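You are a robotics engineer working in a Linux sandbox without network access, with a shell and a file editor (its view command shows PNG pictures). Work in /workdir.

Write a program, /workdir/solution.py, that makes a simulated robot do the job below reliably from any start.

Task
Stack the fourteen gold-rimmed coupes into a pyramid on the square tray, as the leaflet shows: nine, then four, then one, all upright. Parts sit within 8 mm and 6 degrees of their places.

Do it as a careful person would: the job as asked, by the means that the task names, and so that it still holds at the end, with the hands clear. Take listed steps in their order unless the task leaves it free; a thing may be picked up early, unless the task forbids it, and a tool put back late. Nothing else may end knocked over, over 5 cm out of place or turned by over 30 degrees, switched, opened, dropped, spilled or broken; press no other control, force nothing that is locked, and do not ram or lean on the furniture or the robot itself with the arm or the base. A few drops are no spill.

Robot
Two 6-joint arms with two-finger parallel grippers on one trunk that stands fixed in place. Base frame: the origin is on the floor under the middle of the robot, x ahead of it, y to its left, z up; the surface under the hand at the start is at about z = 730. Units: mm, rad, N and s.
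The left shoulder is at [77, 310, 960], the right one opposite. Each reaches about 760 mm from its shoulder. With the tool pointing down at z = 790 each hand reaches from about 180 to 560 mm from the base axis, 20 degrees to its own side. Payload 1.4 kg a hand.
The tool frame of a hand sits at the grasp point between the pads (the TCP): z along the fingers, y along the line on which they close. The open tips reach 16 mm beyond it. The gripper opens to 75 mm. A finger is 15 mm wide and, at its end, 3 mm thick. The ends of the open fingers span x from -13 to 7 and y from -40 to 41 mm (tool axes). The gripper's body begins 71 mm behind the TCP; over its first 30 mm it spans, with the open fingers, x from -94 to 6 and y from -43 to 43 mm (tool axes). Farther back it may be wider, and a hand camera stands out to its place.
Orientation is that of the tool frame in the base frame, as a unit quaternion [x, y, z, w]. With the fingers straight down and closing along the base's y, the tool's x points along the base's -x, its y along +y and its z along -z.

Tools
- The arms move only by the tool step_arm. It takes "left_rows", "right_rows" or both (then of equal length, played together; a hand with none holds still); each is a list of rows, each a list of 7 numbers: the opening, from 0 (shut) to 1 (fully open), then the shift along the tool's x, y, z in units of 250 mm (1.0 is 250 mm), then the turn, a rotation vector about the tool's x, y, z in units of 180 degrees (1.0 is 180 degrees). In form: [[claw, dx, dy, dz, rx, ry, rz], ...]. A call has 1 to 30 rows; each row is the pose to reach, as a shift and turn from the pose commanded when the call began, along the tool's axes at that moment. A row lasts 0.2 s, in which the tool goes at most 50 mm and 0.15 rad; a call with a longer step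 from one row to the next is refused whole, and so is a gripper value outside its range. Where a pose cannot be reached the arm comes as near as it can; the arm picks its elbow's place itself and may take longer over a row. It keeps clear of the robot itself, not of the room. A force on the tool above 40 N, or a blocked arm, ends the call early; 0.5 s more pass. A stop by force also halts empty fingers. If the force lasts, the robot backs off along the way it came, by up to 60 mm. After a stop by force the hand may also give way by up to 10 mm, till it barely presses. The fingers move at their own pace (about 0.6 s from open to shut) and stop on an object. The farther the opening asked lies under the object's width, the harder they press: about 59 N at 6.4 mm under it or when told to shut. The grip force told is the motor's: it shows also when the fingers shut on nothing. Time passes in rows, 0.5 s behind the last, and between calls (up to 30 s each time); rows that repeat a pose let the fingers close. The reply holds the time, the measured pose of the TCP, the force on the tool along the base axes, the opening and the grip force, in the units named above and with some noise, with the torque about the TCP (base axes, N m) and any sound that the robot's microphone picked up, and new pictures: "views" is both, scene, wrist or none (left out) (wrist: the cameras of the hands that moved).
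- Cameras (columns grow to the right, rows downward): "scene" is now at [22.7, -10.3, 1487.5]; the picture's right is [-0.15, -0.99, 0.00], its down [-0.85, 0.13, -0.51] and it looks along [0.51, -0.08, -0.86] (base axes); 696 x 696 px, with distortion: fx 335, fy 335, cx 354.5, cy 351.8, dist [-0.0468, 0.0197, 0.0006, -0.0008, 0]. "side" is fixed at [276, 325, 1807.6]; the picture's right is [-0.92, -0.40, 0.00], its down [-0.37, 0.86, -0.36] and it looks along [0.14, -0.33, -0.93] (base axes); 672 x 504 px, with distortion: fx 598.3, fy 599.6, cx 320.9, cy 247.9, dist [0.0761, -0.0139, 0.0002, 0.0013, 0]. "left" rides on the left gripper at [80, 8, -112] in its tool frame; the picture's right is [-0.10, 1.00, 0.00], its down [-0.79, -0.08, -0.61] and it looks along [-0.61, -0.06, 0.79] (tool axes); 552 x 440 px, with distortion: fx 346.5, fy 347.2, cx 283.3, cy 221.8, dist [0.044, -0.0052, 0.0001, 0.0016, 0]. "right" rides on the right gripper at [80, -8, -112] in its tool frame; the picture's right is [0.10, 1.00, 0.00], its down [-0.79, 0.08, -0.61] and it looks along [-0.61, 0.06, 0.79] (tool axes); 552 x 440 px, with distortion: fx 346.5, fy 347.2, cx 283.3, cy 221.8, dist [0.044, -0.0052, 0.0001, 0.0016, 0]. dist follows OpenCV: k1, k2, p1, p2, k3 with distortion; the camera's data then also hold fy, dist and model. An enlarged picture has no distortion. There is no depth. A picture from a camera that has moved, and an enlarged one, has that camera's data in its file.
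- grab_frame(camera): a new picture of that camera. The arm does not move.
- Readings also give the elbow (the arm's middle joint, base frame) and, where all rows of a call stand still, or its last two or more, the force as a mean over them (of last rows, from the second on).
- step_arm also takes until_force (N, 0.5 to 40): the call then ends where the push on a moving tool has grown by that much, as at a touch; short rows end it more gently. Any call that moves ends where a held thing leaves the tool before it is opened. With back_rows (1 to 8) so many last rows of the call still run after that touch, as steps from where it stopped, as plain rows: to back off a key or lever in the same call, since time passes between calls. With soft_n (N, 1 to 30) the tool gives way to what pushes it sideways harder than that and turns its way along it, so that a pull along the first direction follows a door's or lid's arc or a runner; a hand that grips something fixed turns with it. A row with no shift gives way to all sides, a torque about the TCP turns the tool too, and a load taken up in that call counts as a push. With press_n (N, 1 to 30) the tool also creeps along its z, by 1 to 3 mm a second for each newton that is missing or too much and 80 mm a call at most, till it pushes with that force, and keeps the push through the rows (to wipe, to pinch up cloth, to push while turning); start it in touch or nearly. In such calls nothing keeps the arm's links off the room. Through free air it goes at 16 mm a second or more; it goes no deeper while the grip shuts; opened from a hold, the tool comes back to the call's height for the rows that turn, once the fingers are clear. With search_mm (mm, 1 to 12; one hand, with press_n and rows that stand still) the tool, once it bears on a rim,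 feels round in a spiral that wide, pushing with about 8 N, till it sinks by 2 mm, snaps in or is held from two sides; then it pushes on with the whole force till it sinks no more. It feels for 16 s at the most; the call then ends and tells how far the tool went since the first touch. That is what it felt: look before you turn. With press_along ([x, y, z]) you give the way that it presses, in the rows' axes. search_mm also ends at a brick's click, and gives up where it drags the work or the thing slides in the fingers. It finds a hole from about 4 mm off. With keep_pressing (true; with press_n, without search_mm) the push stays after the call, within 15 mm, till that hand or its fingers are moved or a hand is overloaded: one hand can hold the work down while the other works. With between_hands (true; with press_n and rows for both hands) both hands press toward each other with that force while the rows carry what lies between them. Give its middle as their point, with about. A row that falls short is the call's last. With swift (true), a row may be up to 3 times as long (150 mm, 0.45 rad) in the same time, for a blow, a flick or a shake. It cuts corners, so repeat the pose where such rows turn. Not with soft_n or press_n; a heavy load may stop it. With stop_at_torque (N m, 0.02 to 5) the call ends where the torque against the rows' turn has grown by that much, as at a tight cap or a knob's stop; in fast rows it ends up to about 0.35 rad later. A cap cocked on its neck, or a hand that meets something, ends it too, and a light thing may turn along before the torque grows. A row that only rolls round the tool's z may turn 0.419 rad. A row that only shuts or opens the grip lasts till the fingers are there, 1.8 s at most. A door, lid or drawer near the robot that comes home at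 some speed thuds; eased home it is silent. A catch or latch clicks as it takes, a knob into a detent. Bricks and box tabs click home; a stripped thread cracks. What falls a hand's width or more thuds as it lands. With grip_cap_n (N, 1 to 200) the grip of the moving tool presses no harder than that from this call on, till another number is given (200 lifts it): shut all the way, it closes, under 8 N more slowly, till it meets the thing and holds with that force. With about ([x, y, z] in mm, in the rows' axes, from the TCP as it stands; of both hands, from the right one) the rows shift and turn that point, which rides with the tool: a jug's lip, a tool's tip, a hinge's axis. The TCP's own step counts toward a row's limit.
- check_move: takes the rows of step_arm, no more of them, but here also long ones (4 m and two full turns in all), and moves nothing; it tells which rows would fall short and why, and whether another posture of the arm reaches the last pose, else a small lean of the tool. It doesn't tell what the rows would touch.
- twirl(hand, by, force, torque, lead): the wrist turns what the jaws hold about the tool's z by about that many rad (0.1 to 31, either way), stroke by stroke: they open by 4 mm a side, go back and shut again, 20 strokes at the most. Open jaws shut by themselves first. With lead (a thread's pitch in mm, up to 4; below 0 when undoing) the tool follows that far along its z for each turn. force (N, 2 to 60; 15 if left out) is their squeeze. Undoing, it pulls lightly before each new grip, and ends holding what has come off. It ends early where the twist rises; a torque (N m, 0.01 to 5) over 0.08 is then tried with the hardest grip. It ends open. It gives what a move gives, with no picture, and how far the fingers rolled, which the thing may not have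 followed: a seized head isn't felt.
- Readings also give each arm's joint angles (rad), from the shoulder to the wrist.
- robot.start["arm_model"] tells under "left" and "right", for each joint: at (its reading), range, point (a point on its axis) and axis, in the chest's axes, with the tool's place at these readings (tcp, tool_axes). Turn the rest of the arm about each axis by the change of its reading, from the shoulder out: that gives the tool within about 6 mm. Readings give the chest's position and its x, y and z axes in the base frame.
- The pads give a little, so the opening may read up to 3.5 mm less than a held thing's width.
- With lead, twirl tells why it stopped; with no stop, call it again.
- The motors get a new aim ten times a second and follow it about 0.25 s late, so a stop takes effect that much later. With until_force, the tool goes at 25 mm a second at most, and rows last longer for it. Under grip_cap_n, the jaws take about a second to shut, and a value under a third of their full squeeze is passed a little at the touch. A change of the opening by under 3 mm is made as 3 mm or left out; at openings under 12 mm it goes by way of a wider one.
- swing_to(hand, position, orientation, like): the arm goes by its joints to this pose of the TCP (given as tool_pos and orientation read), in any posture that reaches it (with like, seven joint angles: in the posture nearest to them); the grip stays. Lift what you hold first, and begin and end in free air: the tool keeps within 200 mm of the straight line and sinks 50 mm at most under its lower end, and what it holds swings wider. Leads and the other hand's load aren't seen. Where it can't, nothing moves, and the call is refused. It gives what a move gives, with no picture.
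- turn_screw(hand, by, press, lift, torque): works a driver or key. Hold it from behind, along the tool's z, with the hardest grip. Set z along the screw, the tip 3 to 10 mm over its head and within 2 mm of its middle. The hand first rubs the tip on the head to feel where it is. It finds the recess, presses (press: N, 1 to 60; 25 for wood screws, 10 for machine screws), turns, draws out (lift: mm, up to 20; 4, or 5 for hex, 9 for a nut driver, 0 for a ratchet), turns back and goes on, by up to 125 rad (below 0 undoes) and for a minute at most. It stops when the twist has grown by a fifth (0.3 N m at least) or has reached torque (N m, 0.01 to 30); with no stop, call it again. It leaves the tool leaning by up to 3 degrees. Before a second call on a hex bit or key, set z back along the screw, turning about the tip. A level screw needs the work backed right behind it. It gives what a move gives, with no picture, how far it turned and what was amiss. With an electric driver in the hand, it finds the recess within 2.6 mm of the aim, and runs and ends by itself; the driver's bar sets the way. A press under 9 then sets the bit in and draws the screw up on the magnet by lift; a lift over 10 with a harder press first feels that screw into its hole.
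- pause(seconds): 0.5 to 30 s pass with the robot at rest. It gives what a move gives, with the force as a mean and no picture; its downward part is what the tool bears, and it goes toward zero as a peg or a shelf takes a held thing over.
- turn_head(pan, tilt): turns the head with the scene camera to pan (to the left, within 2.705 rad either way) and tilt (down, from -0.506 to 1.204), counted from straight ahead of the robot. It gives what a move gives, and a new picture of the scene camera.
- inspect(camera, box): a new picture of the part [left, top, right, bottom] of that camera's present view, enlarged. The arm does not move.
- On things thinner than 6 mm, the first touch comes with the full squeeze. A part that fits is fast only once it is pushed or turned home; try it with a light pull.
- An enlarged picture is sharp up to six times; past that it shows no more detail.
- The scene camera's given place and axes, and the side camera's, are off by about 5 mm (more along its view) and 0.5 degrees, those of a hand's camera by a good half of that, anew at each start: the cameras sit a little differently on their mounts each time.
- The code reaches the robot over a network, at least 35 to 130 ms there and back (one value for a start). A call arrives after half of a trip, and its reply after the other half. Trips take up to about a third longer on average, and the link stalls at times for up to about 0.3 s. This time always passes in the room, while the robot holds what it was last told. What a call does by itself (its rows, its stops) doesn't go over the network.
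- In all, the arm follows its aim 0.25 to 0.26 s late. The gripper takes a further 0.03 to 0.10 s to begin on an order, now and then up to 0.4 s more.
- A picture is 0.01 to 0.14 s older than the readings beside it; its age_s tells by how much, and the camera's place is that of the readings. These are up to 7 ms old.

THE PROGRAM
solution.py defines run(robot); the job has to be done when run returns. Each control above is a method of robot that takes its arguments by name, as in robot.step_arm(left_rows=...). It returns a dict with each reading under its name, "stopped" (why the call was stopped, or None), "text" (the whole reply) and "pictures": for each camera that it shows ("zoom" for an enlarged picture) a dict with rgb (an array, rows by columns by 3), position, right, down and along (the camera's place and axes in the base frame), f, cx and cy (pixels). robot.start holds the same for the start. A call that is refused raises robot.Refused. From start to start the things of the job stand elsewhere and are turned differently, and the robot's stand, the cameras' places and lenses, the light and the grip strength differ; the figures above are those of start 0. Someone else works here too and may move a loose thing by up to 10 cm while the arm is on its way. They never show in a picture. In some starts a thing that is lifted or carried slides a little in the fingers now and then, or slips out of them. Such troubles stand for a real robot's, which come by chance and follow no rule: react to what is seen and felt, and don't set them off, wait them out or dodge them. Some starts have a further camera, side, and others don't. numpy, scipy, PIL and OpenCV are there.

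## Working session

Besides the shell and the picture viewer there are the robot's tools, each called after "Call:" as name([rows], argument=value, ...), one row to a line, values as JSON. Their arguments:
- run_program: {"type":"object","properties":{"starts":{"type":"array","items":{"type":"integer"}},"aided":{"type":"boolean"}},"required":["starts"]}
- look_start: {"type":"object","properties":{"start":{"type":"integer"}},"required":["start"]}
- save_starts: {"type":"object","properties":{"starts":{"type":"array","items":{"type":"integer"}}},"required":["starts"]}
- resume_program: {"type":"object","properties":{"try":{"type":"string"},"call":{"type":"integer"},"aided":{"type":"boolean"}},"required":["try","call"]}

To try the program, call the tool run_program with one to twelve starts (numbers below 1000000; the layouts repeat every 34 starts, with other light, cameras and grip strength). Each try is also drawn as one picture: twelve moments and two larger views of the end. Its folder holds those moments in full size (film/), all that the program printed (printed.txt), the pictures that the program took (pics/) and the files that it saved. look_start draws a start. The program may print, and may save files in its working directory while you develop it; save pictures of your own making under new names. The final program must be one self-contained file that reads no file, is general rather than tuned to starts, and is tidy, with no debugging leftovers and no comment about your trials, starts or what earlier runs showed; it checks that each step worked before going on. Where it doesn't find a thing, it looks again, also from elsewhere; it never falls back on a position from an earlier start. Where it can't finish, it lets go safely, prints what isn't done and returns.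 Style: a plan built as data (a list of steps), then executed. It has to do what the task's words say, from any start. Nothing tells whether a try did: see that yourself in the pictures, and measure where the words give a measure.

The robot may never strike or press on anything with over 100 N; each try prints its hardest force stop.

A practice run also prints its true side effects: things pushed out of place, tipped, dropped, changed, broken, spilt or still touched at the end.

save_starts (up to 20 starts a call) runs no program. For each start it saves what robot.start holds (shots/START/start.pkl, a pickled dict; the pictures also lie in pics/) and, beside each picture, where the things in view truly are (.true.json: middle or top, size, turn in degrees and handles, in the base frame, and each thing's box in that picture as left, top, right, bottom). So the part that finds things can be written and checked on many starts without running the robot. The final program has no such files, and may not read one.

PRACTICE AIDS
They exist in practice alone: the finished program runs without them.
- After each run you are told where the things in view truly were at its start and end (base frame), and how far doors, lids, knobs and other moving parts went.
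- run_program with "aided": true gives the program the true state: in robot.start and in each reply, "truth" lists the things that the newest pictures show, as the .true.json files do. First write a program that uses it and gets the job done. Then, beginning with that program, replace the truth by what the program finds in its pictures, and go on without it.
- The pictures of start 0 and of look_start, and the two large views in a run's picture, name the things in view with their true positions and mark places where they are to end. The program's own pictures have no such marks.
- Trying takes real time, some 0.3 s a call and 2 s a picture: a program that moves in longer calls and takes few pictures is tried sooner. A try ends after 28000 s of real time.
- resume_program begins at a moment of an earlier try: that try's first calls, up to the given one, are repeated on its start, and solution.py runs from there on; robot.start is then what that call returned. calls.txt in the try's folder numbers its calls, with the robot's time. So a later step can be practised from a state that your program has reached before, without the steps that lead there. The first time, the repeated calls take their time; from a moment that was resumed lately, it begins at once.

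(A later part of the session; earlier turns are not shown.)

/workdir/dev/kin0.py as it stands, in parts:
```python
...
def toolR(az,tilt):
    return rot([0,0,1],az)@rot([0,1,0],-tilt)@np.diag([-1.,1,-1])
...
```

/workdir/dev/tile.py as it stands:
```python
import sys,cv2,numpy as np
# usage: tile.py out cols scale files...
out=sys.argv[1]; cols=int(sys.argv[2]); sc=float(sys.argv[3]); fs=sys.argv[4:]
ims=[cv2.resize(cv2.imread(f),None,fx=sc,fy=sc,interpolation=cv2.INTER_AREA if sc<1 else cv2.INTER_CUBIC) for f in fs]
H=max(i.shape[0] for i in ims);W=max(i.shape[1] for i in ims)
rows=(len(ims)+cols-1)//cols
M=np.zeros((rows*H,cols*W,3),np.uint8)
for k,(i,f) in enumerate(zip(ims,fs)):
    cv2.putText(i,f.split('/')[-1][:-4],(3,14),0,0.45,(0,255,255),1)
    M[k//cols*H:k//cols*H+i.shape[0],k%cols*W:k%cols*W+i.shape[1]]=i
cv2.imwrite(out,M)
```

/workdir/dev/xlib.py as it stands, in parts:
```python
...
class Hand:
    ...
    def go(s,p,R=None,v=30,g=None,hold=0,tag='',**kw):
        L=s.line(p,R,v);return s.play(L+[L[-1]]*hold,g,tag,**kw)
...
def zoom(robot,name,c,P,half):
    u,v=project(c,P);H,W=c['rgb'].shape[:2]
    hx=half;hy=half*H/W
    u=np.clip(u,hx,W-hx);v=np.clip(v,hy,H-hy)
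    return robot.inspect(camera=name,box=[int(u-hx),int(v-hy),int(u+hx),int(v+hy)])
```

Call:
run_program(starts=[0], aided=true)

```text
start 0: the program ran to its end; ended at 70 s after 71 calls; force stops 0; side effects: none; picture: runs/004_start0/film.png
truly, at the start (base frame, mm): square drip tray middle [465.0, -46.0, 737.0], turned -88.0 degrees; gold-rimmed coupe middle [293.0, 128.0, 774.0], turned -92.0 degrees; gold-rimmed coupe middle [396.0, 140.0, 774.0], turned -91.0 degrees; gold-rimmed coupe middle [497.0, 139.0, 774.0], turned -96.0 degrees; gold-rimmed coupe middle [354.0, 275.0, 774.0], turned -94.0 degrees; gold-rimmed coupe middle [440.0, 227.0, 774.0], turned -81.0 degrees; gold-rimmed coupe middle [577.0, 242.0, 774.0], turned -106.0 degrees; gold-rimmed coupe middle [484.0, 340.0, 774.0], turned -73.0 degrees; gold-rimmed coupe middle [312.0, -219.0, 774.0], turned -93.0 degrees; gold-rimmed coupe middle [401.0, -242.0, 774.0], turned -86.0 degrees; gold-rimmed coupe middle [501.0, -244.0, 774.0], turned -60.0 degrees; gold-rimmed coupe middle [336.0, -338.0, 774.0], turned -114.0 degrees; gold-rimmed coupe middle [441.0, -345.0, 774.0], turned -119.0 degrees; gold-rimmed coupe middle [642.0, -258.0, 774.0], turned -98.0 degrees; gold-rimmed coupe middle [392.0, -483.0, 774.0], turned -105.0 degrees; riser tube middle [520.0, -690.0, 825.0], turned -90.0 degrees
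truly, at the end (base frame, mm): square drip tray middle [465.0, -46.0, 737.0], turned -88.0 degrees; gold-rimmed coupe middle [293.0, 128.0, 774.0], turned -92.0 degrees; gold-rimmed coupe middle [396.0, 140.0, 774.0], turned -91.0 degrees; gold-rimmed coupe middle [497.0, 139.0, 774.0], turned -96.0 degrees; gold-rimmed coupe middle [354.0, 275.0, 774.0], turned -94.0 degrees; gold-rimmed coupe middle [440.0, 227.0, 774.0], turned -81.0 degrees; gold-rimmed coupe middle [577.0, 242.0, 774.0], turned -106.0 degrees; gold-rimmed coupe middle [484.0, 340.0, 774.0], turned -73.0 degrees; gold-rimmed coupe middle [312.0, -219.0, 774.0], turned -93.0 degrees; gold-rimmed coupe middle [401.0, -242.0, 774.0], turned -86.0 degrees; gold-rimmed coupe middle [501.0, -244.0, 774.0], turned -60.0 degrees; gold-rimmed coupe middle [336.0, -338.0, 774.0], turned -114.0 degrees; gold-rimmed coupe middle [441.0, -345.0, 774.0], turned -119.0 degrees; gold-rimmed coupe middle [642.0, -258.0, 774.0], turned -98.0 degrees; gold-rimmed coupe middle [392.0, -483.0, 774.0], turned -105.0 degrees; leaflet middle [764.0, 25.0, 863.0], turned -99.0 degrees
.1  0.  -3.1] dq mrad [ 0.6  7.3  3.4 -3.2  2.2  4. ] F [0.4, 0.3, -0.6] w 75.0 0.0 
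z2       t=44.4 cmd [ 372. -208.  970.] dp [ 0.1  0.4 -2.1] dq mrad [ 3.1  6.7  0.4 -1.2  5.   3.8] F [-1.1, 0.4, -3.3] w 75.0 0.1 
z-1      t=45.2 cmd [ 372. -208.  969.] dp [ 0.1  0.5 -1.3] dq mrad [ 3.5  6.5 -2.6  2.   5.2  4.1] F [0.0, 0.6, -0.8] w 75.0 0.0 
z-1      t=46.0 cmd [ 372. -208.  968.] dp [ 0.4  0.  -0.2] dq mrad [ 0.5  4.7 -4.7  3.6  2.6  3.8] F [2.6, 2.4, 1.5] w 75.0 0.0 
z-1      t=46.8 cmd [ 372. -208.  967.] dp [ 0.6  0.1 -0.1] dq mrad [ 0.6  5.5 -5.8  4.   2.7  3.9] F [0.9, 0.8, 1.0] w 75.0 0.1 
z-1      t=47.6 cmd [ 372. -208.  966.] dp [0.6 0.  0.4] dq mrad [ 0.3  5.2 -7.5  6.   2.5  3.6] F [0.4, 0.5, 0.7] w 75.0 0.1 
z-2      t=48.5 cmd [ 372. -208.  964.] dp [ 0.1 -0.3  0. ] dq mrad [-0.2  3.2 -4.1  4.6  2.3  3.1] F [0.5, 0.1, 0.5] w 75.0 0.0 
z-2      t=49.3 cmd [ 372. -208.  962.] dp [ 0.  -0.4  0.2] dq mrad [-0.6  4.3 -6.4  7.7  1.8  2.8] F [0.0, 1.1, 1.3] w 75.0 0.1 
z-2      t=50.1 cmd [ 372. -208.  960.] dp [ 0.2 -0.6  0.4] dq mrad [-0.2  3.3 -5.8  6.5  4.2  2.7] F [0.0, 0.9, 0.2] w 75.0 0.1 
z-2      t=50.9 cmd [ 372. -208.  958.] dp [ 0.2 -0.5  0.1] dq mrad [ 0.3  1.9 -2.8  2.9  4.7  3.1] F [0.7, 0.1, 0.1] w 75.0 0.2 
z-2      t=51.8 cmd [ 372. -208.  956.] dp [ 0.3 -0.6  0.8] dq mrad [-0.1  1.8 -5.5  5.7  4.5  2.7] F [-0.1, 0.4, 1.5] w 75.0 0.0 
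z-2      t=52.6 cmd [ 372. -208.  954.] dp [ 0.2 -0.3  0.8] dq mrad [-0.2  1.1 -4.7  4.9  2.   0.9] F [0.3, 0.3, 0.5] w 75.0 0.0 
z-2      t=53.4 cmd [ 372. -208.  952.] dp [ 0.5 -0.2  1.7] dq mrad [ 0.   0.2 -6.8  6.1  2.4  1. ] F [-1.0, -0.1, 0.2] w 75.0 0.0 
right hand would fall short: row 1 (row 1: the arm can't take that pose from this posture; short by 209.0 mm and 0.0 rad; no clear posture reaches the last pose from here)
b        t=55.3 cmd [ 450.  -60. 1000.] dp [ 0.3 -1.9 -1. ] dq mrad [-5.   0.4  0.1  4.3 -2.6  2.3] F [-3.4, -3.7, -2.2] w 75.0 0.0 
c        t=58.1 cmd [ 450.  -60. 1000.] dp [-0.7  1.5  0.3] dq mrad [  4.6  -8.1  -0.7  30.4   6.9 -18.1] F [-2.6, -0.6, -0.6] w 75.0 0.2 
d        t=60.1 cmd [ 450.  -60. 1000.] dp [ 1.2 -0.3 -0.5] dq mrad [-2.4  9.  -7.  -8.2 -7.7  4.3] F [2.2, 0.3, -1.0] w 75.0 0.1 
d        t=63.8 cmd [ 450.  -60. 1000.] dp [-1.   1.3  1.6] dq mrad [ 3.4 -9.2  6.   4.5  7.6 -5.4] F [-1.0, 0.6, -1.7] w 75.0 0.1 
d        t=69.9 cmd [ 450.  -60. 1000.] dp [ 1.8 -0.4 -2.1] dq mrad [   0.2   65.9   -9.6 -245.6   -6.8   83.7] F [-1.0, -1.4, -0.6] w 75.0 0.2
```

```bash
cd /workdir; head -66 runs/004_start0/printed.txt | cut -c1-150 | sed 's/ w 75.*//'; P=runs/004_start0/pics; ls $P | grep png | tr '\n' ' '; python3 dev/tile.py dev/a.png 3 0.75 $(ls $P/*zoom.png | head -6)
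```

```text
start    t=0.0 cmd [ 242.6 -484.  1014.9] dp [0. 0. 0.] dq mrad [0. 0. 0. 0. 0. 0.] F [-0.7, 0.0, -0.2]
pause    t=1.6 cmd [ 242.6 -484.  1014.9] dp [0.2 0.  0. ] dq mrad [ 0.4  0.6 -0.7  0.1  0.   0.4] F [0.0, -0.8, 0.6]
a        t=4.5 cmd [ 380. -200.  960.] dp [ 0.7 -1.9  0.6] dq mrad [-11.5  -1.4  -0.5   0.2 -13.7 -10.4] F [-2.8, -1.1, -0.7]
clock: 4.5
left_tool_pos: [350.1, 498.1, 942.8]
left_orientation: [-0.002, 1.0, 0.011, 0.001]
left_ft_force: [0.6, -0.2, 0.1]
left_wrist_torque: [-0.01, 0.01, 0.01]
left_grip_width: 75.0
left_gripper_force: 0.0
left_joint angles: [-0.529, 0.445, 0.0, 1.426, 1.258, 1.588, -0.525]
left_elbow: [174.9, 366.9, 1198.1]
right_tool_pos: [380.7, -201.9, 960.6]
right_orientation: [-0.146, 0.958, 0.041, 0.245]
right_ft_force: [-2.8, -1.1, -0.7]
right_wrist_torque: [-0.02, 0.05, 0.04]
right_grip_width: 75.0
right_gripper_force: 0.1
right_joint angles: [0.293, -0.047, 0.0, 1.981, 0.703, 1.56, -0.005]
right_elbow: [66.9, -298.0, 1224.1]
right joints allow a turn about the tool's z of: [2.094, -2.094]
chest position: [0.0, 0.3, 960.1]
chest axes: [[1.0, 0.0, 0.0], [0.0, 1.0, 0.0], [0.0, 0.0, 1.0]]
head pan, tilt: [-0.148, 1.031]
pause    t=6.1 cmd [ 380. -200.  960.] dp [ 0.6 -1.8 -0.2] dq mrad [ -9.9  -1.    2.2  -2.7 -11.   -9.5] F [-0.3, -0.2, -0.5]
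pause    t=8.7 cmd [ 380. -200.  960.] dp [ 0.7 -1.7 -0.1] dq mrad [ -9.7  -0.6   1.4  -2.3 -10.9  -9.3] F [-0.7, 0.6, -0.8]
x1       t=9.5 cmd [ 381. -200.  960.] dp [ 0.3 -1.4 -0.9] dq mrad [ -8.4   0.3   3.2  -3.  -10.6  -8.2] F [-1.7, -0.9, -1.1]
x1       t=10.6 cmd [ 382. -200.  960.] dp [-0.7 -1.4 -0.8] dq mrad [ -7.4  -3.3   6.2  -2.4 -10.1  -7.3] F [-0.6, -0.4, -0.1]
x1       t=11.4 cmd [ 383. -200.  960.] dp [-0.6 -0.7 -0.7] dq mrad [-5.2 -2.2  4.8 -2.1 -9.1 -5.4] F [-1.2, -0.7, -1.0]
x1       t=12.2 cmd [ 384. -200.  960.] dp [-1.3 -0.6 -1.1] dq mrad [-4.4 -2.8  6.4 -1.2 -8.9 -4.6] F [-0.9, -0.9, -1.0]
x2       t=13.0 cmd [ 386. -200.  960.] dp [-0.1 -0.8 -0.4] dq mrad [-6.  -0.8  2.3 -1.2 -8.5 -2.2] F [-4.6, -0.9, -1.5]
x2       t=13.9 cmd [ 388. -200.  960.] dp [-0.9  0.6 -1. ] dq mrad [-0.9 -0.2  3.5 -1.  -6.8  0.4] F [-0.6, -0.1, -0.4]
x2       t=14.7 cmd [ 390. -200.  960.] dp [-1.1  1.1 -0.3] dq mrad [ 1.  -2.3  3.4 -0.7 -5.6  2. ] F [-1.3, -1.3, -0.8]
x-1      t=15.5 cmd [ 389. -200.  960.] dp [ 0.   1.1 -0.2] dq mrad [-0.   1.6 -0.9 -0.4 -6.1  1.1] F [-1.1, -0.5, -1.2]
x-1      t=16.3 cmd [ 388. -200.  960.] dp [ 1.   0.8 -0.2] dq mrad [-1.8  3.3 -2.  -2.9 -6.6 -0.5] F [-0.5, 0.3, 1.0]
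x-1      t=17.1 cmd [ 387. -200.  960.] dp [ 1.4  1.2 -0.5] dq mrad [-1.   7.  -5.1 -1.5 -7.1 -1.7] F [0.5, 1.4, 0.1]
x-1      t=18.0 cmd [ 386. -200.  960.] dp [ 0.8  0.7 -1.4] dq mrad [-2.4  8.  -3.5 -0.2 -8.3 -2.8] F [1.4, 0.1, 0.7]
x-2      t=18.8 cmd [ 384. -200.  960.] dp [ 1.1  0.6 -0.8] dq mrad [-1.7  7.3 -4.7  0.  -5.8 -2.7] F [2.5, -0.1, -1.1]
x-2      t=19.7 cmd [ 382. -200.  960.] dp [ 1.7  1.  -0.6] dq mrad [-0.9  8.2 -5.7 -1.8 -5.1 -2.1] F [2.0, 0.7, 0.9]
x-2      t=20.5 cmd [ 380. -200.  960.] dp [ 1.3  0.7 -1.2] dq mrad [-2.8  8.1 -3.7 -2.1 -8.2 -3.2] F [1.4, 0.4, 1.0]
x-2      t=21.3 cmd [ 378. -200.  960.] dp [ 1.7  0.5 -0.8] dq mrad [-3.8  9.2 -6.3 -0.5 -9.2 -6. ] F [1.5, 1.2, 0.2]
x-2      t=22.1 cmd [ 376. -200.  960.] dp [ 1.7  0.  -1.3] dq mrad [ -5.6   8.9  -3.9  -2.6 -10.   -7.5] F [2.6, -0.9, 0.7]
x-2      t=22.9 cmd [ 374. -200.  960.] dp [ 1.5  1.1 -0.5] dq mrad [ -2.7   7.1  -4.7  -2.3 -10.3  -4.6] F [1.5, 0.3, 0.8]
x-2      t=23.8 cmd [ 372. -200.  960.] dp [ 1.3  0.8 -1.1] dq mrad [ -3.7   8.   -3.6  -2.3 -11.1  -5.4] F [0.9, 0.4, 0.6]
y1       t=24.6 cmd [ 372. -199.  960.] dp [ 1.1  0.6 -1.1] dq mrad [ -4.2   7.   -2.7  -2.3 -11.3  -5.8] F [1.5, -0.3, 0.5]
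y1       t=25.4 cmd [ 372. -198.  960.] dp [ 0.9  0.1 -1.1] dq mrad [ -5.6   5.7  -1.5  -2.2 -12.   -7.1] F [1.4, -0.8, 0.1]
y1       t=26.2 cmd [ 372. -197.  960.] dp [ 0.4  0.2 -1.2] dq mrad [-3.6  4.2  0.2 -2.2 -8.6 -3.9] F [0.1, 0.4, 0.5]
y1       t=27.0 cmd [ 372. -196.  960.] dp [ 0.4  0.3 -0.9] dq mrad [-3.3  4.1 -0.9 -1.  -8.5 -3.6] F [-0.7, -0.5, -0.6]
y2       t=27.9 cmd [ 372. -194.  960.] dp [-0.5 -0.1 -1.2] dq mrad [-3.4 -1.1  5.8 -4.4 -8.2 -3.8] F [-0.6, -1.1, -0.5]
y2       t=28.7 cmd [ 372. -192.  960.] dp [-0.6 -0.7 -0.8] dq mrad [-5.3 -2.5  5.4 -2.8 -9.1 -5.4] F [-3.5, -1.5, -1.9]
y2       t=29.5 cmd [ 372. -190.  960.] dp [-1.3  0.2 -1.5] dq mrad [-0.6 -1.6  6.7 -2.7 -5.3 -1.7] F [-1.5, -1.7, -0.7]
y-1      t=30.3 cmd [ 372. -191.  960.] dp [-1.1  0.7 -1.4] dq mrad [ 0.8 -0.3  5.1 -2.4 -4.6 -0.4] F [-0.5, -1.2, -1.1]
y-1      t=31.2 cmd [ 372. -192.  960.] dp [-0.8  0.7 -1.5] dq mrad [ 0.5  0.8  4.5 -2.9 -4.3  1.2] F [-1.0, 0.0, -0.6]
y-1      t=32.0 cmd [ 372. -193.  960.] dp [-0.8  1.6 -1.5] dq mrad [ 3.4  1.9  3.5 -3.  -2.9  3.7] F [0.6, 0.6, -0.6]
y-1      t=32.8 cmd [ 372. -194.  960.] dp [-0.1  0.8 -1.4] dq mrad [ 1.2  3.7  1.3 -2.2 -2.1  1.3] F [0.0, 0.9, -0.5]
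y-2      t=33.6 cmd [ 372. -196.  960.] dp [ 0.9  0.2 -1.4] dq mrad [ 0.4  7.4 -2.5 -1.2  2.5  3.8] F [0.2, 0.9, 0.2]
y-2      t=34.5 cmd [ 372. -198.  960.] dp [ 1.3  0.5 -1.1] dq mrad [ 1.   9.1 -5.2 -0.1  2.7  4.3] F [1.5, 1.4, 0.3]
y-2      t=35.3 cmd [ 372. -200.  960.] dp [ 1.1  0.3 -1. ] dq mrad [ 0.8  6.4 -2.5 -2.   3.   4. ] F [1.0, 0.9, -0.3]
y-2      t=36.1 cmd [ 372. -202.  960.] dp [ 1.2  0.4 -0.2] dq mrad [ 1.3  4.5 -3.2 -1.9  3.4  4. ] F [1.4, 0.2, -0.2]
y-2      t=37.0 cmd [ 372. -204.  960.] dp [ 1.   0.6 -1.1] dq mrad [ 2.   6.1 -1.7 -3.   3.   2.8] F [1.0, 1.5, 0.2]
y-2      t=37.8 cmd [ 372. -206.  960.] dp [ 1.5  0.6 -0.8] dq mrad [ 1.5  7.7 -4.3 -2.1  3.3  4.3] F [0.5, 1.0, 0.1]
y-2      t=38.6 cmd [ 372. -208.  960.] dp [ 2.   1.1 -0.2] dq mrad [ 1.7  7.9 -6.2 -2.6  1.7  4.9] F [1.8, 0.2, -0.3]
z1       t=39.5 cmd [ 372. -208.  961.] dp [ 2.1  0.6 -1.2] dq mrad [ 1.  10.1 -4.8 -3.9  3.   3.9] F [0.7, 0.3, -0.7]
z1       t=40.3 cmd [ 372. -208.  962.] dp [ 0.4  0.2 -2.2] dq mrad [ 1.   7.6  0.1 -2.1  2.6  4.3] F [-0.1, 0.3, -1.1]
z1       t=41.1 cmd [ 372. -208.  963.] dp [ 0.  -0.2 -2.3] dq mrad [ 0.   5.7  2.3 -2.3  2.1  3.4] F [0.1, 0.4, -1.2]
z1       t=41.9 cmd [ 372. -208.  964.] dp [-0.1  0.8 -2.7] dq mrad [ 4.7  6.8  2.7 -3.6  5.7  5.1] F [-1.4, -0.9, -1.7]
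000_left.png 000_right.png 000_scene.png 000_side.png 069_right.png 070_zoom.png 071_right.png 073_right.png 074_zoom.png 075_zoom.png 076_right.png 078_zoom.png 079_zoom.png 080_right.png 082_zoom.png 083_zoom.png 
```

View /workdir/dev/a.png

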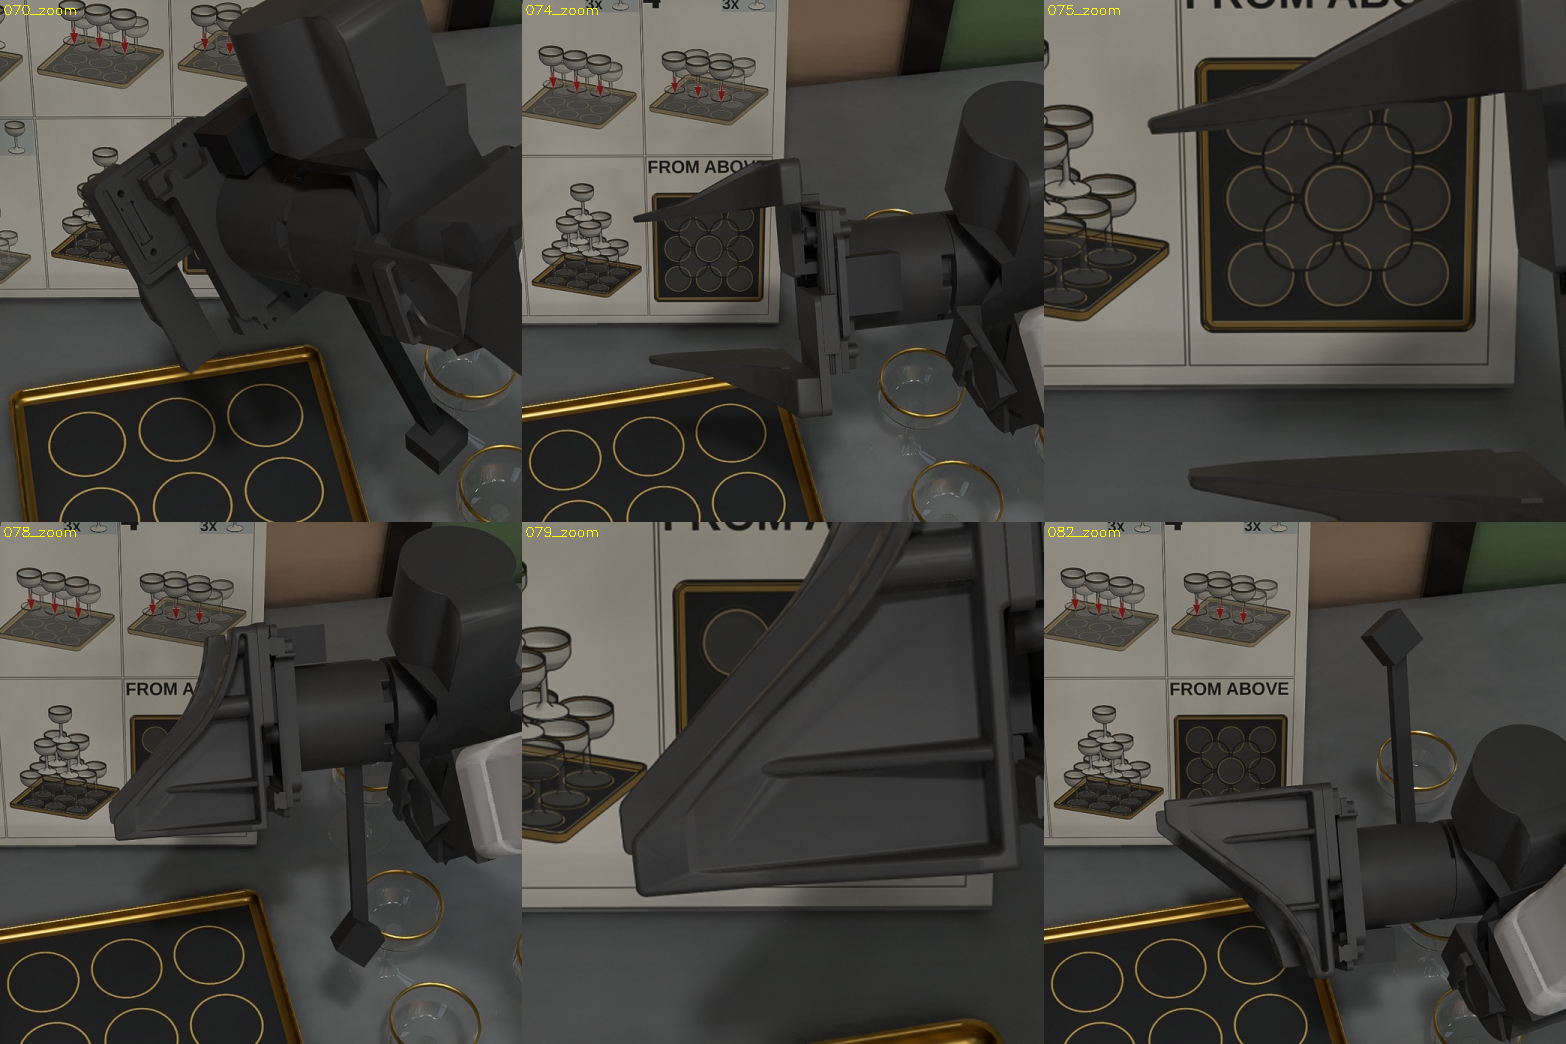

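```bash
cd /workdir; cat > solution.py <<'E'
import sys,time
sys.path.insert(0,'/workdir/dev')
from xlib import *
import io,contextlib
def run(robot):
    t0=time.time()
    with open('log.txt','w') as f, contextlib.redirect_stdout(f):
        main(robot)
    print('real',time.time()-t0)
def main(robot):
    H={s:Hand(robot,s) for s in ('left','right')};out={'start':robot.start,'wrist':[]}
    S={'left':np.array([60,300.]),'right':np.array([60,-300.])}
    def park(h):
        sg=1 if h.side=='left' else -1;az=sg*0.8
        h.go([*(S[h.side]+200*np.array([np.cos(az),np.sin(az)])),980],toolR(az,0.35),tag='park')
    for h in H.values():
        h.go([h.p[0],h.p[1],max(h.p[2],960)]);park(h)
    r=robot.turn_head(pan=-0.1,tilt=1.0);sc=r['pictures']['scene'];out['scene']=r
    T=r['truth'];tray=[t for t in T if 'drip' in t['name']][0];P=np.array([t['centre'] for t in T if 'coupe' in t['name']])
    c=np.array(tray['centre'])
    out['zooms']=[zoom(robot,'scene',sc,c+[0,dy,50],hf) for dy,hf in [(0,70),(260,95),(-280,95)]]
    for side,h in H.items():
        sg=1 if side=='left' else -1
        mine=P[sg*(P[:,1]-c[1])>0]
        poses=[([c[0]-130,c[1]+sg*130,930],-sg*0.75,0.25)]
        for p in mine[np.argsort(mine[:,0])]:
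            d=p[:2]-S[side];r_=np.linalg.norm(d);az=np.arctan2(d[1],d[0])
            if r_>540: continue
            poses.append(([*(p[:2]-d/r_*10),870],az,0.52))
        for i,j,z in [(0,0,900),(1,1,870),(0,1,870),(-1,1,870),(0,0,870),(0,0,1000)]:
            poses.append(([c[0]+60*i,c[1]+sg*66*j,z],-sg*0.78,0.6 if z<950 else 0.7))
        for p,az,t in poses:
            r=h.go(p,toolR(az,t),hold=1,views='wrist',tag=side);out['wrist'].append((side,h.p,h.R,r))
        park(h)
    for pan in (2.5,1.4,-1.4,-2.5): robot.turn_head(pan=pan,tilt=0.8)
    pickle.dump(out,open('out.pkl','wb'))
E
```

```text
(no output)
```

Call:
run_program(starts=[0,2,5,7], aided=true)

```text
start 0: the program ran to its end; ended at 76 s after 41 calls; force stops 0; side effects: none; picture: runs/005_start0/film.png
truly, at the start (base frame, mm): square drip tray middle [465.0, -46.0, 737.0], turned -88.0 degrees; gold-rimmed coupe middle [293.0, 128.0, 774.0], turned -92.0 degrees; gold-rimmed coupe middle [396.0, 140.0, 774.0], turned -91.0 degrees; gold-rimmed coupe middle [497.0, 139.0, 774.0], turned -96.0 degrees; gold-rimmed coupe middle [354.0, 275.0, 774.0], turned -94.0 degrees; gold-rimmed coupe middle [440.0, 227.0, 774.0], turned -81.0 degrees; gold-rimmed coupe middle [577.0, 242.0, 774.0], turned -106.0 degrees; gold-rimmed coupe middle [484.0, 340.0, 774.0], turned -73.0 degrees; gold-rimmed coupe middle [312.0, -219.0, 774.0], turned -93.0 degrees; gold-rimmed coupe middle [401.0, -242.0, 774.0], turned -86.0 degrees; gold-rimmed coupe middle [501.0, -244.0, 774.0], turned -60.0 degrees; gold-rimmed coupe middle [336.0, -338.0, 774.0], turned -114.0 degrees; gold-rimmed coupe middle [441.0, -345.0, 774.0], turned -119.0 degrees; gold-rimmed coupe middle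 [642.0, -258.0, 774.0], turned -98.0 degrees; gold-rimmed coupe middle [392.0, -483.0, 774.0], turned -105.0 degrees; riser tube middle [520.0, -690.0, 825.0], turned -90.0 degrees
truly, at the end (base frame, mm): square drip tray middle [465.0, -46.0, 737.0], turned -88.0 degrees; gold-rimmed coupe middle [293.0, 128.0, 774.0], turned -92.0 degrees; gold-rimmed coupe middle [396.0, 140.0, 774.0], turned -91.0 degrees; gold-rimmed coupe middle [497.0, 139.0, 774.0], turned -96.0 degrees; gold-rimmed coupe middle [354.0, 275.0, 774.0], turned -94.0 degrees; gold-rimmed coupe middle [440.0, 227.0, 774.0], turned -81.0 degrees; gold-rimmed coupe middle [577.0, 242.0, 774.0], turned -106.0 degrees; gold-rimmed coupe middle [484.0, 340.0, 774.0], turned -73.0 degrees; gold-rimmed coupe middle [312.0, -219.0, 774.0], turned -93.0 degrees; gold-rimmed coupe middle [401.0, -242.0, 774.0], turned -86.0 degrees; gold-rimmed coupe middle [501.0, -244.0, 774.0], turned -60.0 degrees; gold-rimmed coupe middle [336.0, -338.0, 774.0], turned -114.0 degrees; gold-rimmed coupe middle [441.0, -345.0, 774.0], turned -119.0 degrees; gold-rimmed coupe middle [642.0, -258.0, 774.0], turned -98.0 degrees; gold-rimmed coupe middle [392.0, -483.0, 774.0], turned -105.0 degrees; red seal middle [395.0, -730.0, 752.0], turned -90.0 degrees
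real 49.50038146972656

start 2: the program ran to its end; ended at 79 s after 42 calls; force stops 0; side effects: none; picture: runs/005_start2/film.png
truly, at the start (base frame, mm): square drip tray middle [380.0, -24.0, 737.0], turned -98.0 degrees; gold-rimmed coupe middle [260.0, 159.0, 774.0], turned -94.0 degrees; gold-rimmed coupe middle [404.0, 190.0, 774.0], turned -88.0 degrees; gold-rimmed coupe middle [501.0, 181.0, 774.0], turned -86.0 degrees; gold-rimmed coupe middle [300.0, 316.0, 774.0], turned -97.0 degrees; gold-rimmed coupe middle [395.0, 278.0, 774.0], turned -95.0 degrees; gold-rimmed coupe middle [502.0, 295.0, 774.0], turned -54.0 degrees; gold-rimmed coupe middle [463.0, 398.0, 774.0], turned -87.0 degrees; gold-rimmed coupe middle [280.0, -215.0, 774.0], turned -80.0 degrees; gold-rimmed coupe middle [387.0, -208.0, 774.0], turned -89.0 degrees; gold-rimmed coupe middle [474.0, -219.0, 774.0], turned -90.0 degrees; gold-rimmed coupe middle [294.0, -335.0, 774.0], turned -88.0 degrees; gold-rimmed coupe middle [376.0, -304.0, 774.0], turned -95.0 degrees; gold-rimmed coupe middle [491.0, -318.0, 774.0], turned -120.0 degrees; gold-rimmed coupe middle [431.0, -424.0, 774.0], turned -99.0 degrees; leaflet middle [712.0, -59.0, 863.0], turned -107.0 degrees
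truly, at the end (base frame, mm): square drip tray middle [380.0, -24.0, 737.0], turned -98.0 degrees; gold-rimmed coupe middle [260.0, 159.0, 774.0], turned -94.0 degrees; gold-rimmed coupe middle [404.0, 190.0, 774.0], turned -88.0 degrees; gold-rimmed coupe middle [501.0, 181.0, 774.0], turned -86.0 degrees; gold-rimmed coupe middle [300.0, 316.0, 774.0], turned -97.0 degrees; gold-rimmed coupe middle [395.0, 278.0, 774.0], turned -95.0 degrees; gold-rimmed coupe middle [502.0, 295.0, 774.0], turned -54.0 degrees; gold-rimmed coupe middle [463.0, 398.0, 774.0], turned -87.0 degrees; gold-rimmed coupe middle [280.0, -215.0, 774.0], turned -80.0 degrees; gold-rimmed coupe middle [387.0, -208.0, 774.0], turned -89.0 degrees; gold-rimmed coupe middle [474.0, -219.0, 774.0], turned -90.0 degrees; gold-rimmed coupe middle [294.0, -335.0, 774.0], turned -88.0 degrees; gold-rimmed coupe middle [376.0, -304.0, 774.0], turned -95.0 degrees; gold-rimmed coupe middle [491.0, -318.0, 774.0], turned -120.0 degrees; gold-rimmed coupe middle [431.0, -424.0, 774.0], turned -99.0 degrees; red seal middle [345.0, -680.0, 752.0], turned -90.0 degrees
real 51.959699869155884

start 5: the program ran to its end; ended at 79 s after 42 calls; force stops 0; side effects: none; picture: runs/005_start5/film.png
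truly, at the start (base frame, mm): square drip tray middle [470.0, -67.0, 737.0], turned -84.0 degrees; gold-rimmed coupe middle [324.0, 135.0, 774.0], turned -93.0 degrees; gold-rimmed coupe middle [409.0, 140.0, 774.0], turned -95.0 degrees; gold-rimmed coupe middle [537.0, 129.0, 774.0], turned -74.0 degrees; gold-rimmed coupe middle [314.0, 264.0, 774.0], turned -100.0 degrees; gold-rimmed coupe middle [451.0, 234.0, 774.0], turned -87.0 degrees; gold-rimmed coupe middle [542.0, 257.0, 774.0], turned -107.0 degrees; gold-rimmed coupe middle [448.0, 319.0, 774.0], turned -84.0 degrees; gold-rimmed coupe middle [306.0, -247.0, 774.0], turned -100.0 degrees; gold-rimmed coupe middle [407.0, -253.0, 774.0], turned -79.0 degrees; gold-rimmed coupe middle [552.0, -259.0, 774.0], turned -80.0 degrees; gold-rimmed coupe middle [329.0, -358.0, 774.0], turned -79.0 degrees; gold-rimmed coupe middle [422.0, -364.0, 774.0], turned -95.0 degrees; gold-rimmed coupe middle [559.0, -352.0, 774.0], turned -100.0 degrees; gold-rimmed coupe middle [450.0, -451.0, 774.0], turned -95.0 degrees; riser tube middle [520.0, -690.0, 825.0], turned -90.0 degrees
truly, at the end (base frame, mm): square drip tray middle [470.0, -67.0, 737.0], turned -84.0 degrees; gold-rimmed coupe middle [324.0, 135.0, 774.0], turned -93.0 degrees; gold-rimmed coupe middle [409.0, 140.0, 774.0], turned -95.0 degrees; gold-rimmed coupe middle [537.0, 129.0, 774.0], turned -74.0 degrees; gold-rimmed coupe middle [314.0, 264.0, 774.0], turned -100.0 degrees; gold-rimmed coupe middle [451.0, 234.0, 774.0], turned -87.0 degrees; gold-rimmed coupe middle [542.0, 257.0, 774.0], turned -107.0 degrees; gold-rimmed coupe middle [306.0, -247.0, 774.0], turned -100.0 degrees; gold-rimmed coupe middle [407.0, -253.0,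 774.0], turned -79.0 degrees; gold-rimmed coupe middle [552.0, -259.0, 774.0], turned -80.0 degrees; gold-rimmed coupe middle [329.0, -358.0, 774.0], turned -79.0 degrees; gold-rimmed coupe middle [422.0, -364.0, 774.0], turned -95.0 degrees; gold-rimmed coupe middle [559.0, -352.0, 774.0], turned -100.0 degrees; gold-rimmed coupe middle [450.0, -451.0, 774.0], turned -95.0 degrees; red seal middle [395.0, -730.0, 752.0], turned -90.0 degrees; drying peg middle [395.0, -730.0, 743.0], turned -90.0 degrees
real 51.15261888504028

start 7: the program ran to its end; ended at 79 s after 41 calls; force stops 0; side effects: none; picture: runs/005_start7/film.png
truly, at the start (base frame, mm): square drip tray middle [491.0, -64.0, 737.0], turned -84.0 degrees; gold-rimmed coupe middle [382.0, 127.0, 774.0], turned -56.0 degrees; gold-rimmed coupe middle [474.0, 120.0, 774.0], turned -88.0 degrees; gold-rimmed coupe middle [560.0, 124.0, 774.0], turned -99.0 degrees; gold-rimmed coupe middle [360.0, 255.0, 774.0], turned -105.0 degrees; gold-rimmed coupe middle [484.0, 231.0, 774.0], turned -94.0 degrees; gold-rimmed coupe middle [628.0, 225.0, 774.0], turned -101.0 degrees; gold-rimmed coupe middle [554.0, 338.0, 774.0], turned -93.0 degrees; gold-rimmed coupe middle [382.0, -258.0, 774.0], turned -113.0 degrees; gold-rimmed coupe middle [480.0, -262.0, 774.0], turned -107.0 degrees; gold-rimmed coupe middle [596.0, -247.0, 774.0], turned -101.0 degrees; gold-rimmed coupe middle [349.0, -385.0, 774.0], turned -65.0 degrees; gold-rimmed coupe middle [484.0, -356.0, 774.0], turned -91.0 degrees; gold-rimmed coupe middle [589.0, -391.0, 774.0], turned -62.0 degrees; gold-rimmed coupe middle [440.0, -483.0, 774.0], turned -72.0 degrees; red seal middle [445.0, -730.0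, 752.0], turned -90.0 degrees
truly, at the end (base frame, mm): square drip tray middle [491.0, -64.0, 737.0], turned -84.0 degrees; gold-rimmed coupe middle [382.0, 127.0, 774.0], turned -56.0 degrees; gold-rimmed coupe middle [474.0, 120.0, 774.0], turned -88.0 degrees; gold-rimmed coupe middle [560.0, 124.0, 774.0], turned -99.0 degrees; gold-rimmed coupe middle [360.0, 255.0, 774.0], turned -105.0 degrees; gold-rimmed coupe middle [484.0, 231.0, 774.0], turned -94.0 degrees; gold-rimmed coupe middle [628.0, 225.0, 774.0], turned -101.0 degrees; gold-rimmed coupe middle [554.0, 338.0, 774.0], turned -93.0 degrees; gold-rimmed coupe middle [382.0, -258.0, 774.0], turned -113.0 degrees; gold-rimmed coupe middle [480.0, -262.0, 774.0], turned -107.0 degrees; gold-rimmed coupe middle [596.0, -247.0, 774.0], turned -101.0 degrees; gold-rimmed coupe middle [349.0, -385.0, 774.0], turned -65.0 degrees; gold-rimmed coupe middle [484.0, -356.0, 774.0], turned -91.0 degrees; gold-rimmed coupe middle [589.0, -391.0, 774.0], turned -62.0 degrees; gold-rimmed coupe middle [440.0, -483.0, 774.0], turned -72.0 degrees; red seal middle [445.0, -730.0, 752.0], turned -90.0 degrees
real 50.991143226623535
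```

```bash
cd /workdir; ls runs; for d in runs/00[678]*; do grep -E "^(left|right)" $d/log.txt | sed 's/ w 75.*//' | awk 'NR%3==0' | cut -c1-150; echo; done
```

```text
003_start0
004_start0
005_start0
005_start2
005_start5
005_start7
grep: runs/00[678]*/log.txt: No such file or directory
```

```bash
cd /workdir; for d in runs/005*; do grep -E "^(left|right)" $d/log.txt | sed 's/ w 75.*//' | awk 'NR%4==0' | sed 's/t=[0-9.]* //' | tr -s ' '| cut -c1-150; echo; done; P=runs/005_start5/pics; python3 dev/tile.py dev/a.png 4 0.75 $(ls $P/*right.png | sed -n '2,4p;10,14p') $(ls $P/*scene.png | sed -n '2p;3p;4p;5p')
```

```text
left cmd [387. 144.3 870. ] dp [-0.2 1.8 0.4] dq mrad [-6.3 -4.9 4.4 -0.8 -3.5 2.9] F [-0.5, -0.9, -1.2]
left cmd [567.1 243.1 870. ] dp [-0.7 -0. 2.1] dq mrad [ -0.9 -10.7 11.7 -8. -3.3 -0.2] F [-7.9, 0.4, -0.5]
left cmd [405. 20. 870.] dp [ 1.3 0. -1.1] dq mrad [ -3.7 10.2 -13.3 11.3 -5.9 -3.4] F [1.9, -1.0, 0.0]
right cmd [ 302.5 -222.1 870. ] dp [-0.5 1.5 -0.9] dq mrad [ 3. 7. -2.8 1.4 -6.2 -6.1] F [0.8, 0.1, 0.1]
right cmd [ 431.1 -343.8 870. ] dp [0.9 0.1 1.4] dq mrad [ 0.5 -1.1 -4. 2.6 -1. -2.9] F [-1.2, 0.2, 0.1]
right cmd [ 465. -112. 870.] dp [-1.5 0.5 -1.1] dq mrad [ 1.2 2.1 -0.6 5.1 -3.1 0. ] F [4.9, 1.4, -0.9]

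left cmd [385. 278.7 870. ] dp [-1.5 1.4 -0.6] dq mrad [-4.4 -2.1 3.5 2.4 -0.1 1.2] F [-2.2, -0.8, -1.3]
left cmd [492. 295.1 870. ] dp [-2. 0.1 -3.2] dq mrad [ 1.1 3.6 5.8 -1.2 3.6 1.1] F [-4.3, -0.9, -1.5]
left cmd [320. 42. 870.] dp [ 0.5 1.1 -2.6] dq mrad [-4.5 10.9 -5.7 6.4 -4.6 -5.5] F [1.3, -1.1, -0.3]
right cmd [ 270.7 -218.6 870. ] dp [-0.3 0. -0.3] dq mrad [ 0.2 2.6 -1.3 1.9 -2.8 -9.3] F [-0.2, 0.1, 0.0]
right cmd [ 421.5 -420.8 870. ] dp [0.3 0.5 0.5] dq mrad [ 2.3 -2.4 1.8 -2.2 0.5 -4.4] F [-1.0, -0.1, -0.2]
right cmd [440. -90. 870.] dp [-1.4 -0.6 0.7] dq mrad [ 0.5 -3.4 -0.3 8.5 1.4 3. ] F [-1.1, -0.4, 0.0]
right cmd [ 380. -24. 1000.] dp [-0.3 0.1 -4.2] dq mrad [ 2.6 8.4 2.1 0.1 4.3 -2. ] F [-0.1, 0.0, -1.2]

left cmd [399.9 144.2 870. ] dp [-0. -0.7 -0.1] dq mrad [ 0.5 -4.4 9. -13.2 -2.9 -1. ] F [-5.8, 2.2, -1.4]
left cmd [532. 257.9 870. ] dp [-0.8 0.2 -4.5] dq mrad [-0.1 8.9 2.2 -2.9 0.5 -0.1] F [2.5, -0.7, -0.2]
left cmd [410. -1. 870.] dp [-0.2 0. -2.6] dq mrad [-2.4 9.8 -7.5 7.6 -8.1 -2.6] F [0.7, -1.5, -0.1]
right cmd [ 296.2 -249.1 870. ] dp [0.3 1.4 1.3] dq mrad [ 1.7 0.3 -6. 6.3 -7.5 -8.1] F [0.2, 0.1, -0.3]
right cmd [ 440.7 -447.4 870. ] dp [0.4 1.1 1.8] dq mrad [ 2.3 -8.8 7.1 -7.1 -2. -1.9] F [-0.9, 0.3, 0.0]
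right cmd [ 530. -133. 870.] dp [-1.7 -0.5 1. ] dq mrad [ 2.4 -12.5 17.7 -11.1 6.9 -0.8] F [-2.1, -0.8, 0.0]
right cmd [ 470. -67. 1000.] dp [-1.5 0.4 -4.3] dq mrad [ 4. 5.5 4. 2.6 3.8 -5.3] F [-0.6, 0.5, -0.9]

left cmd [464.8 124. 870. ] dp [0.2 1.1 1.5] dq mrad [-2.9 -6.6 5. -3.4 -2.5 -5.2] F [-1.8, 0.5, -0.6]
left cmd [491. -64. 900.] dp [1. 1. 2.5] dq mrad [-2.5 -6.9 4.6 -3.7 1.3 5.7] F [-7.5, 6.0, -1.7]
left cmd [491. -64. 870.] dp [-0.9 0.4 2.9] dq mrad [ -0.8 -11.6 11.2 -4.5 -4.3 0.6] F [-2.5, 1.9, -1.0]
right cmd [ 372.1 -259.3 870. ] dp [-1.6 -0.2 -1.4] dq mrad [ 0.8 -2.1 7.9 -4.4 2.5 3.6] F [-1.5, 0.0, -0.5]
right cmd [ 579.1 -389.3 870. ] dp [0.9 1. 1.9] dq mrad [ 2.8 -10.2 14.1 -16.4 1.6 -1.9] F [-3.2, -0.2, -0.7]
right cmd [ 491. -130. 870.] dp [-0.9 0.4 -1.4] dq mrad [ 0.4 4.3 -3. 5.6 -3.1 -0.9] F [6.7, 1.2, -0.2]
```

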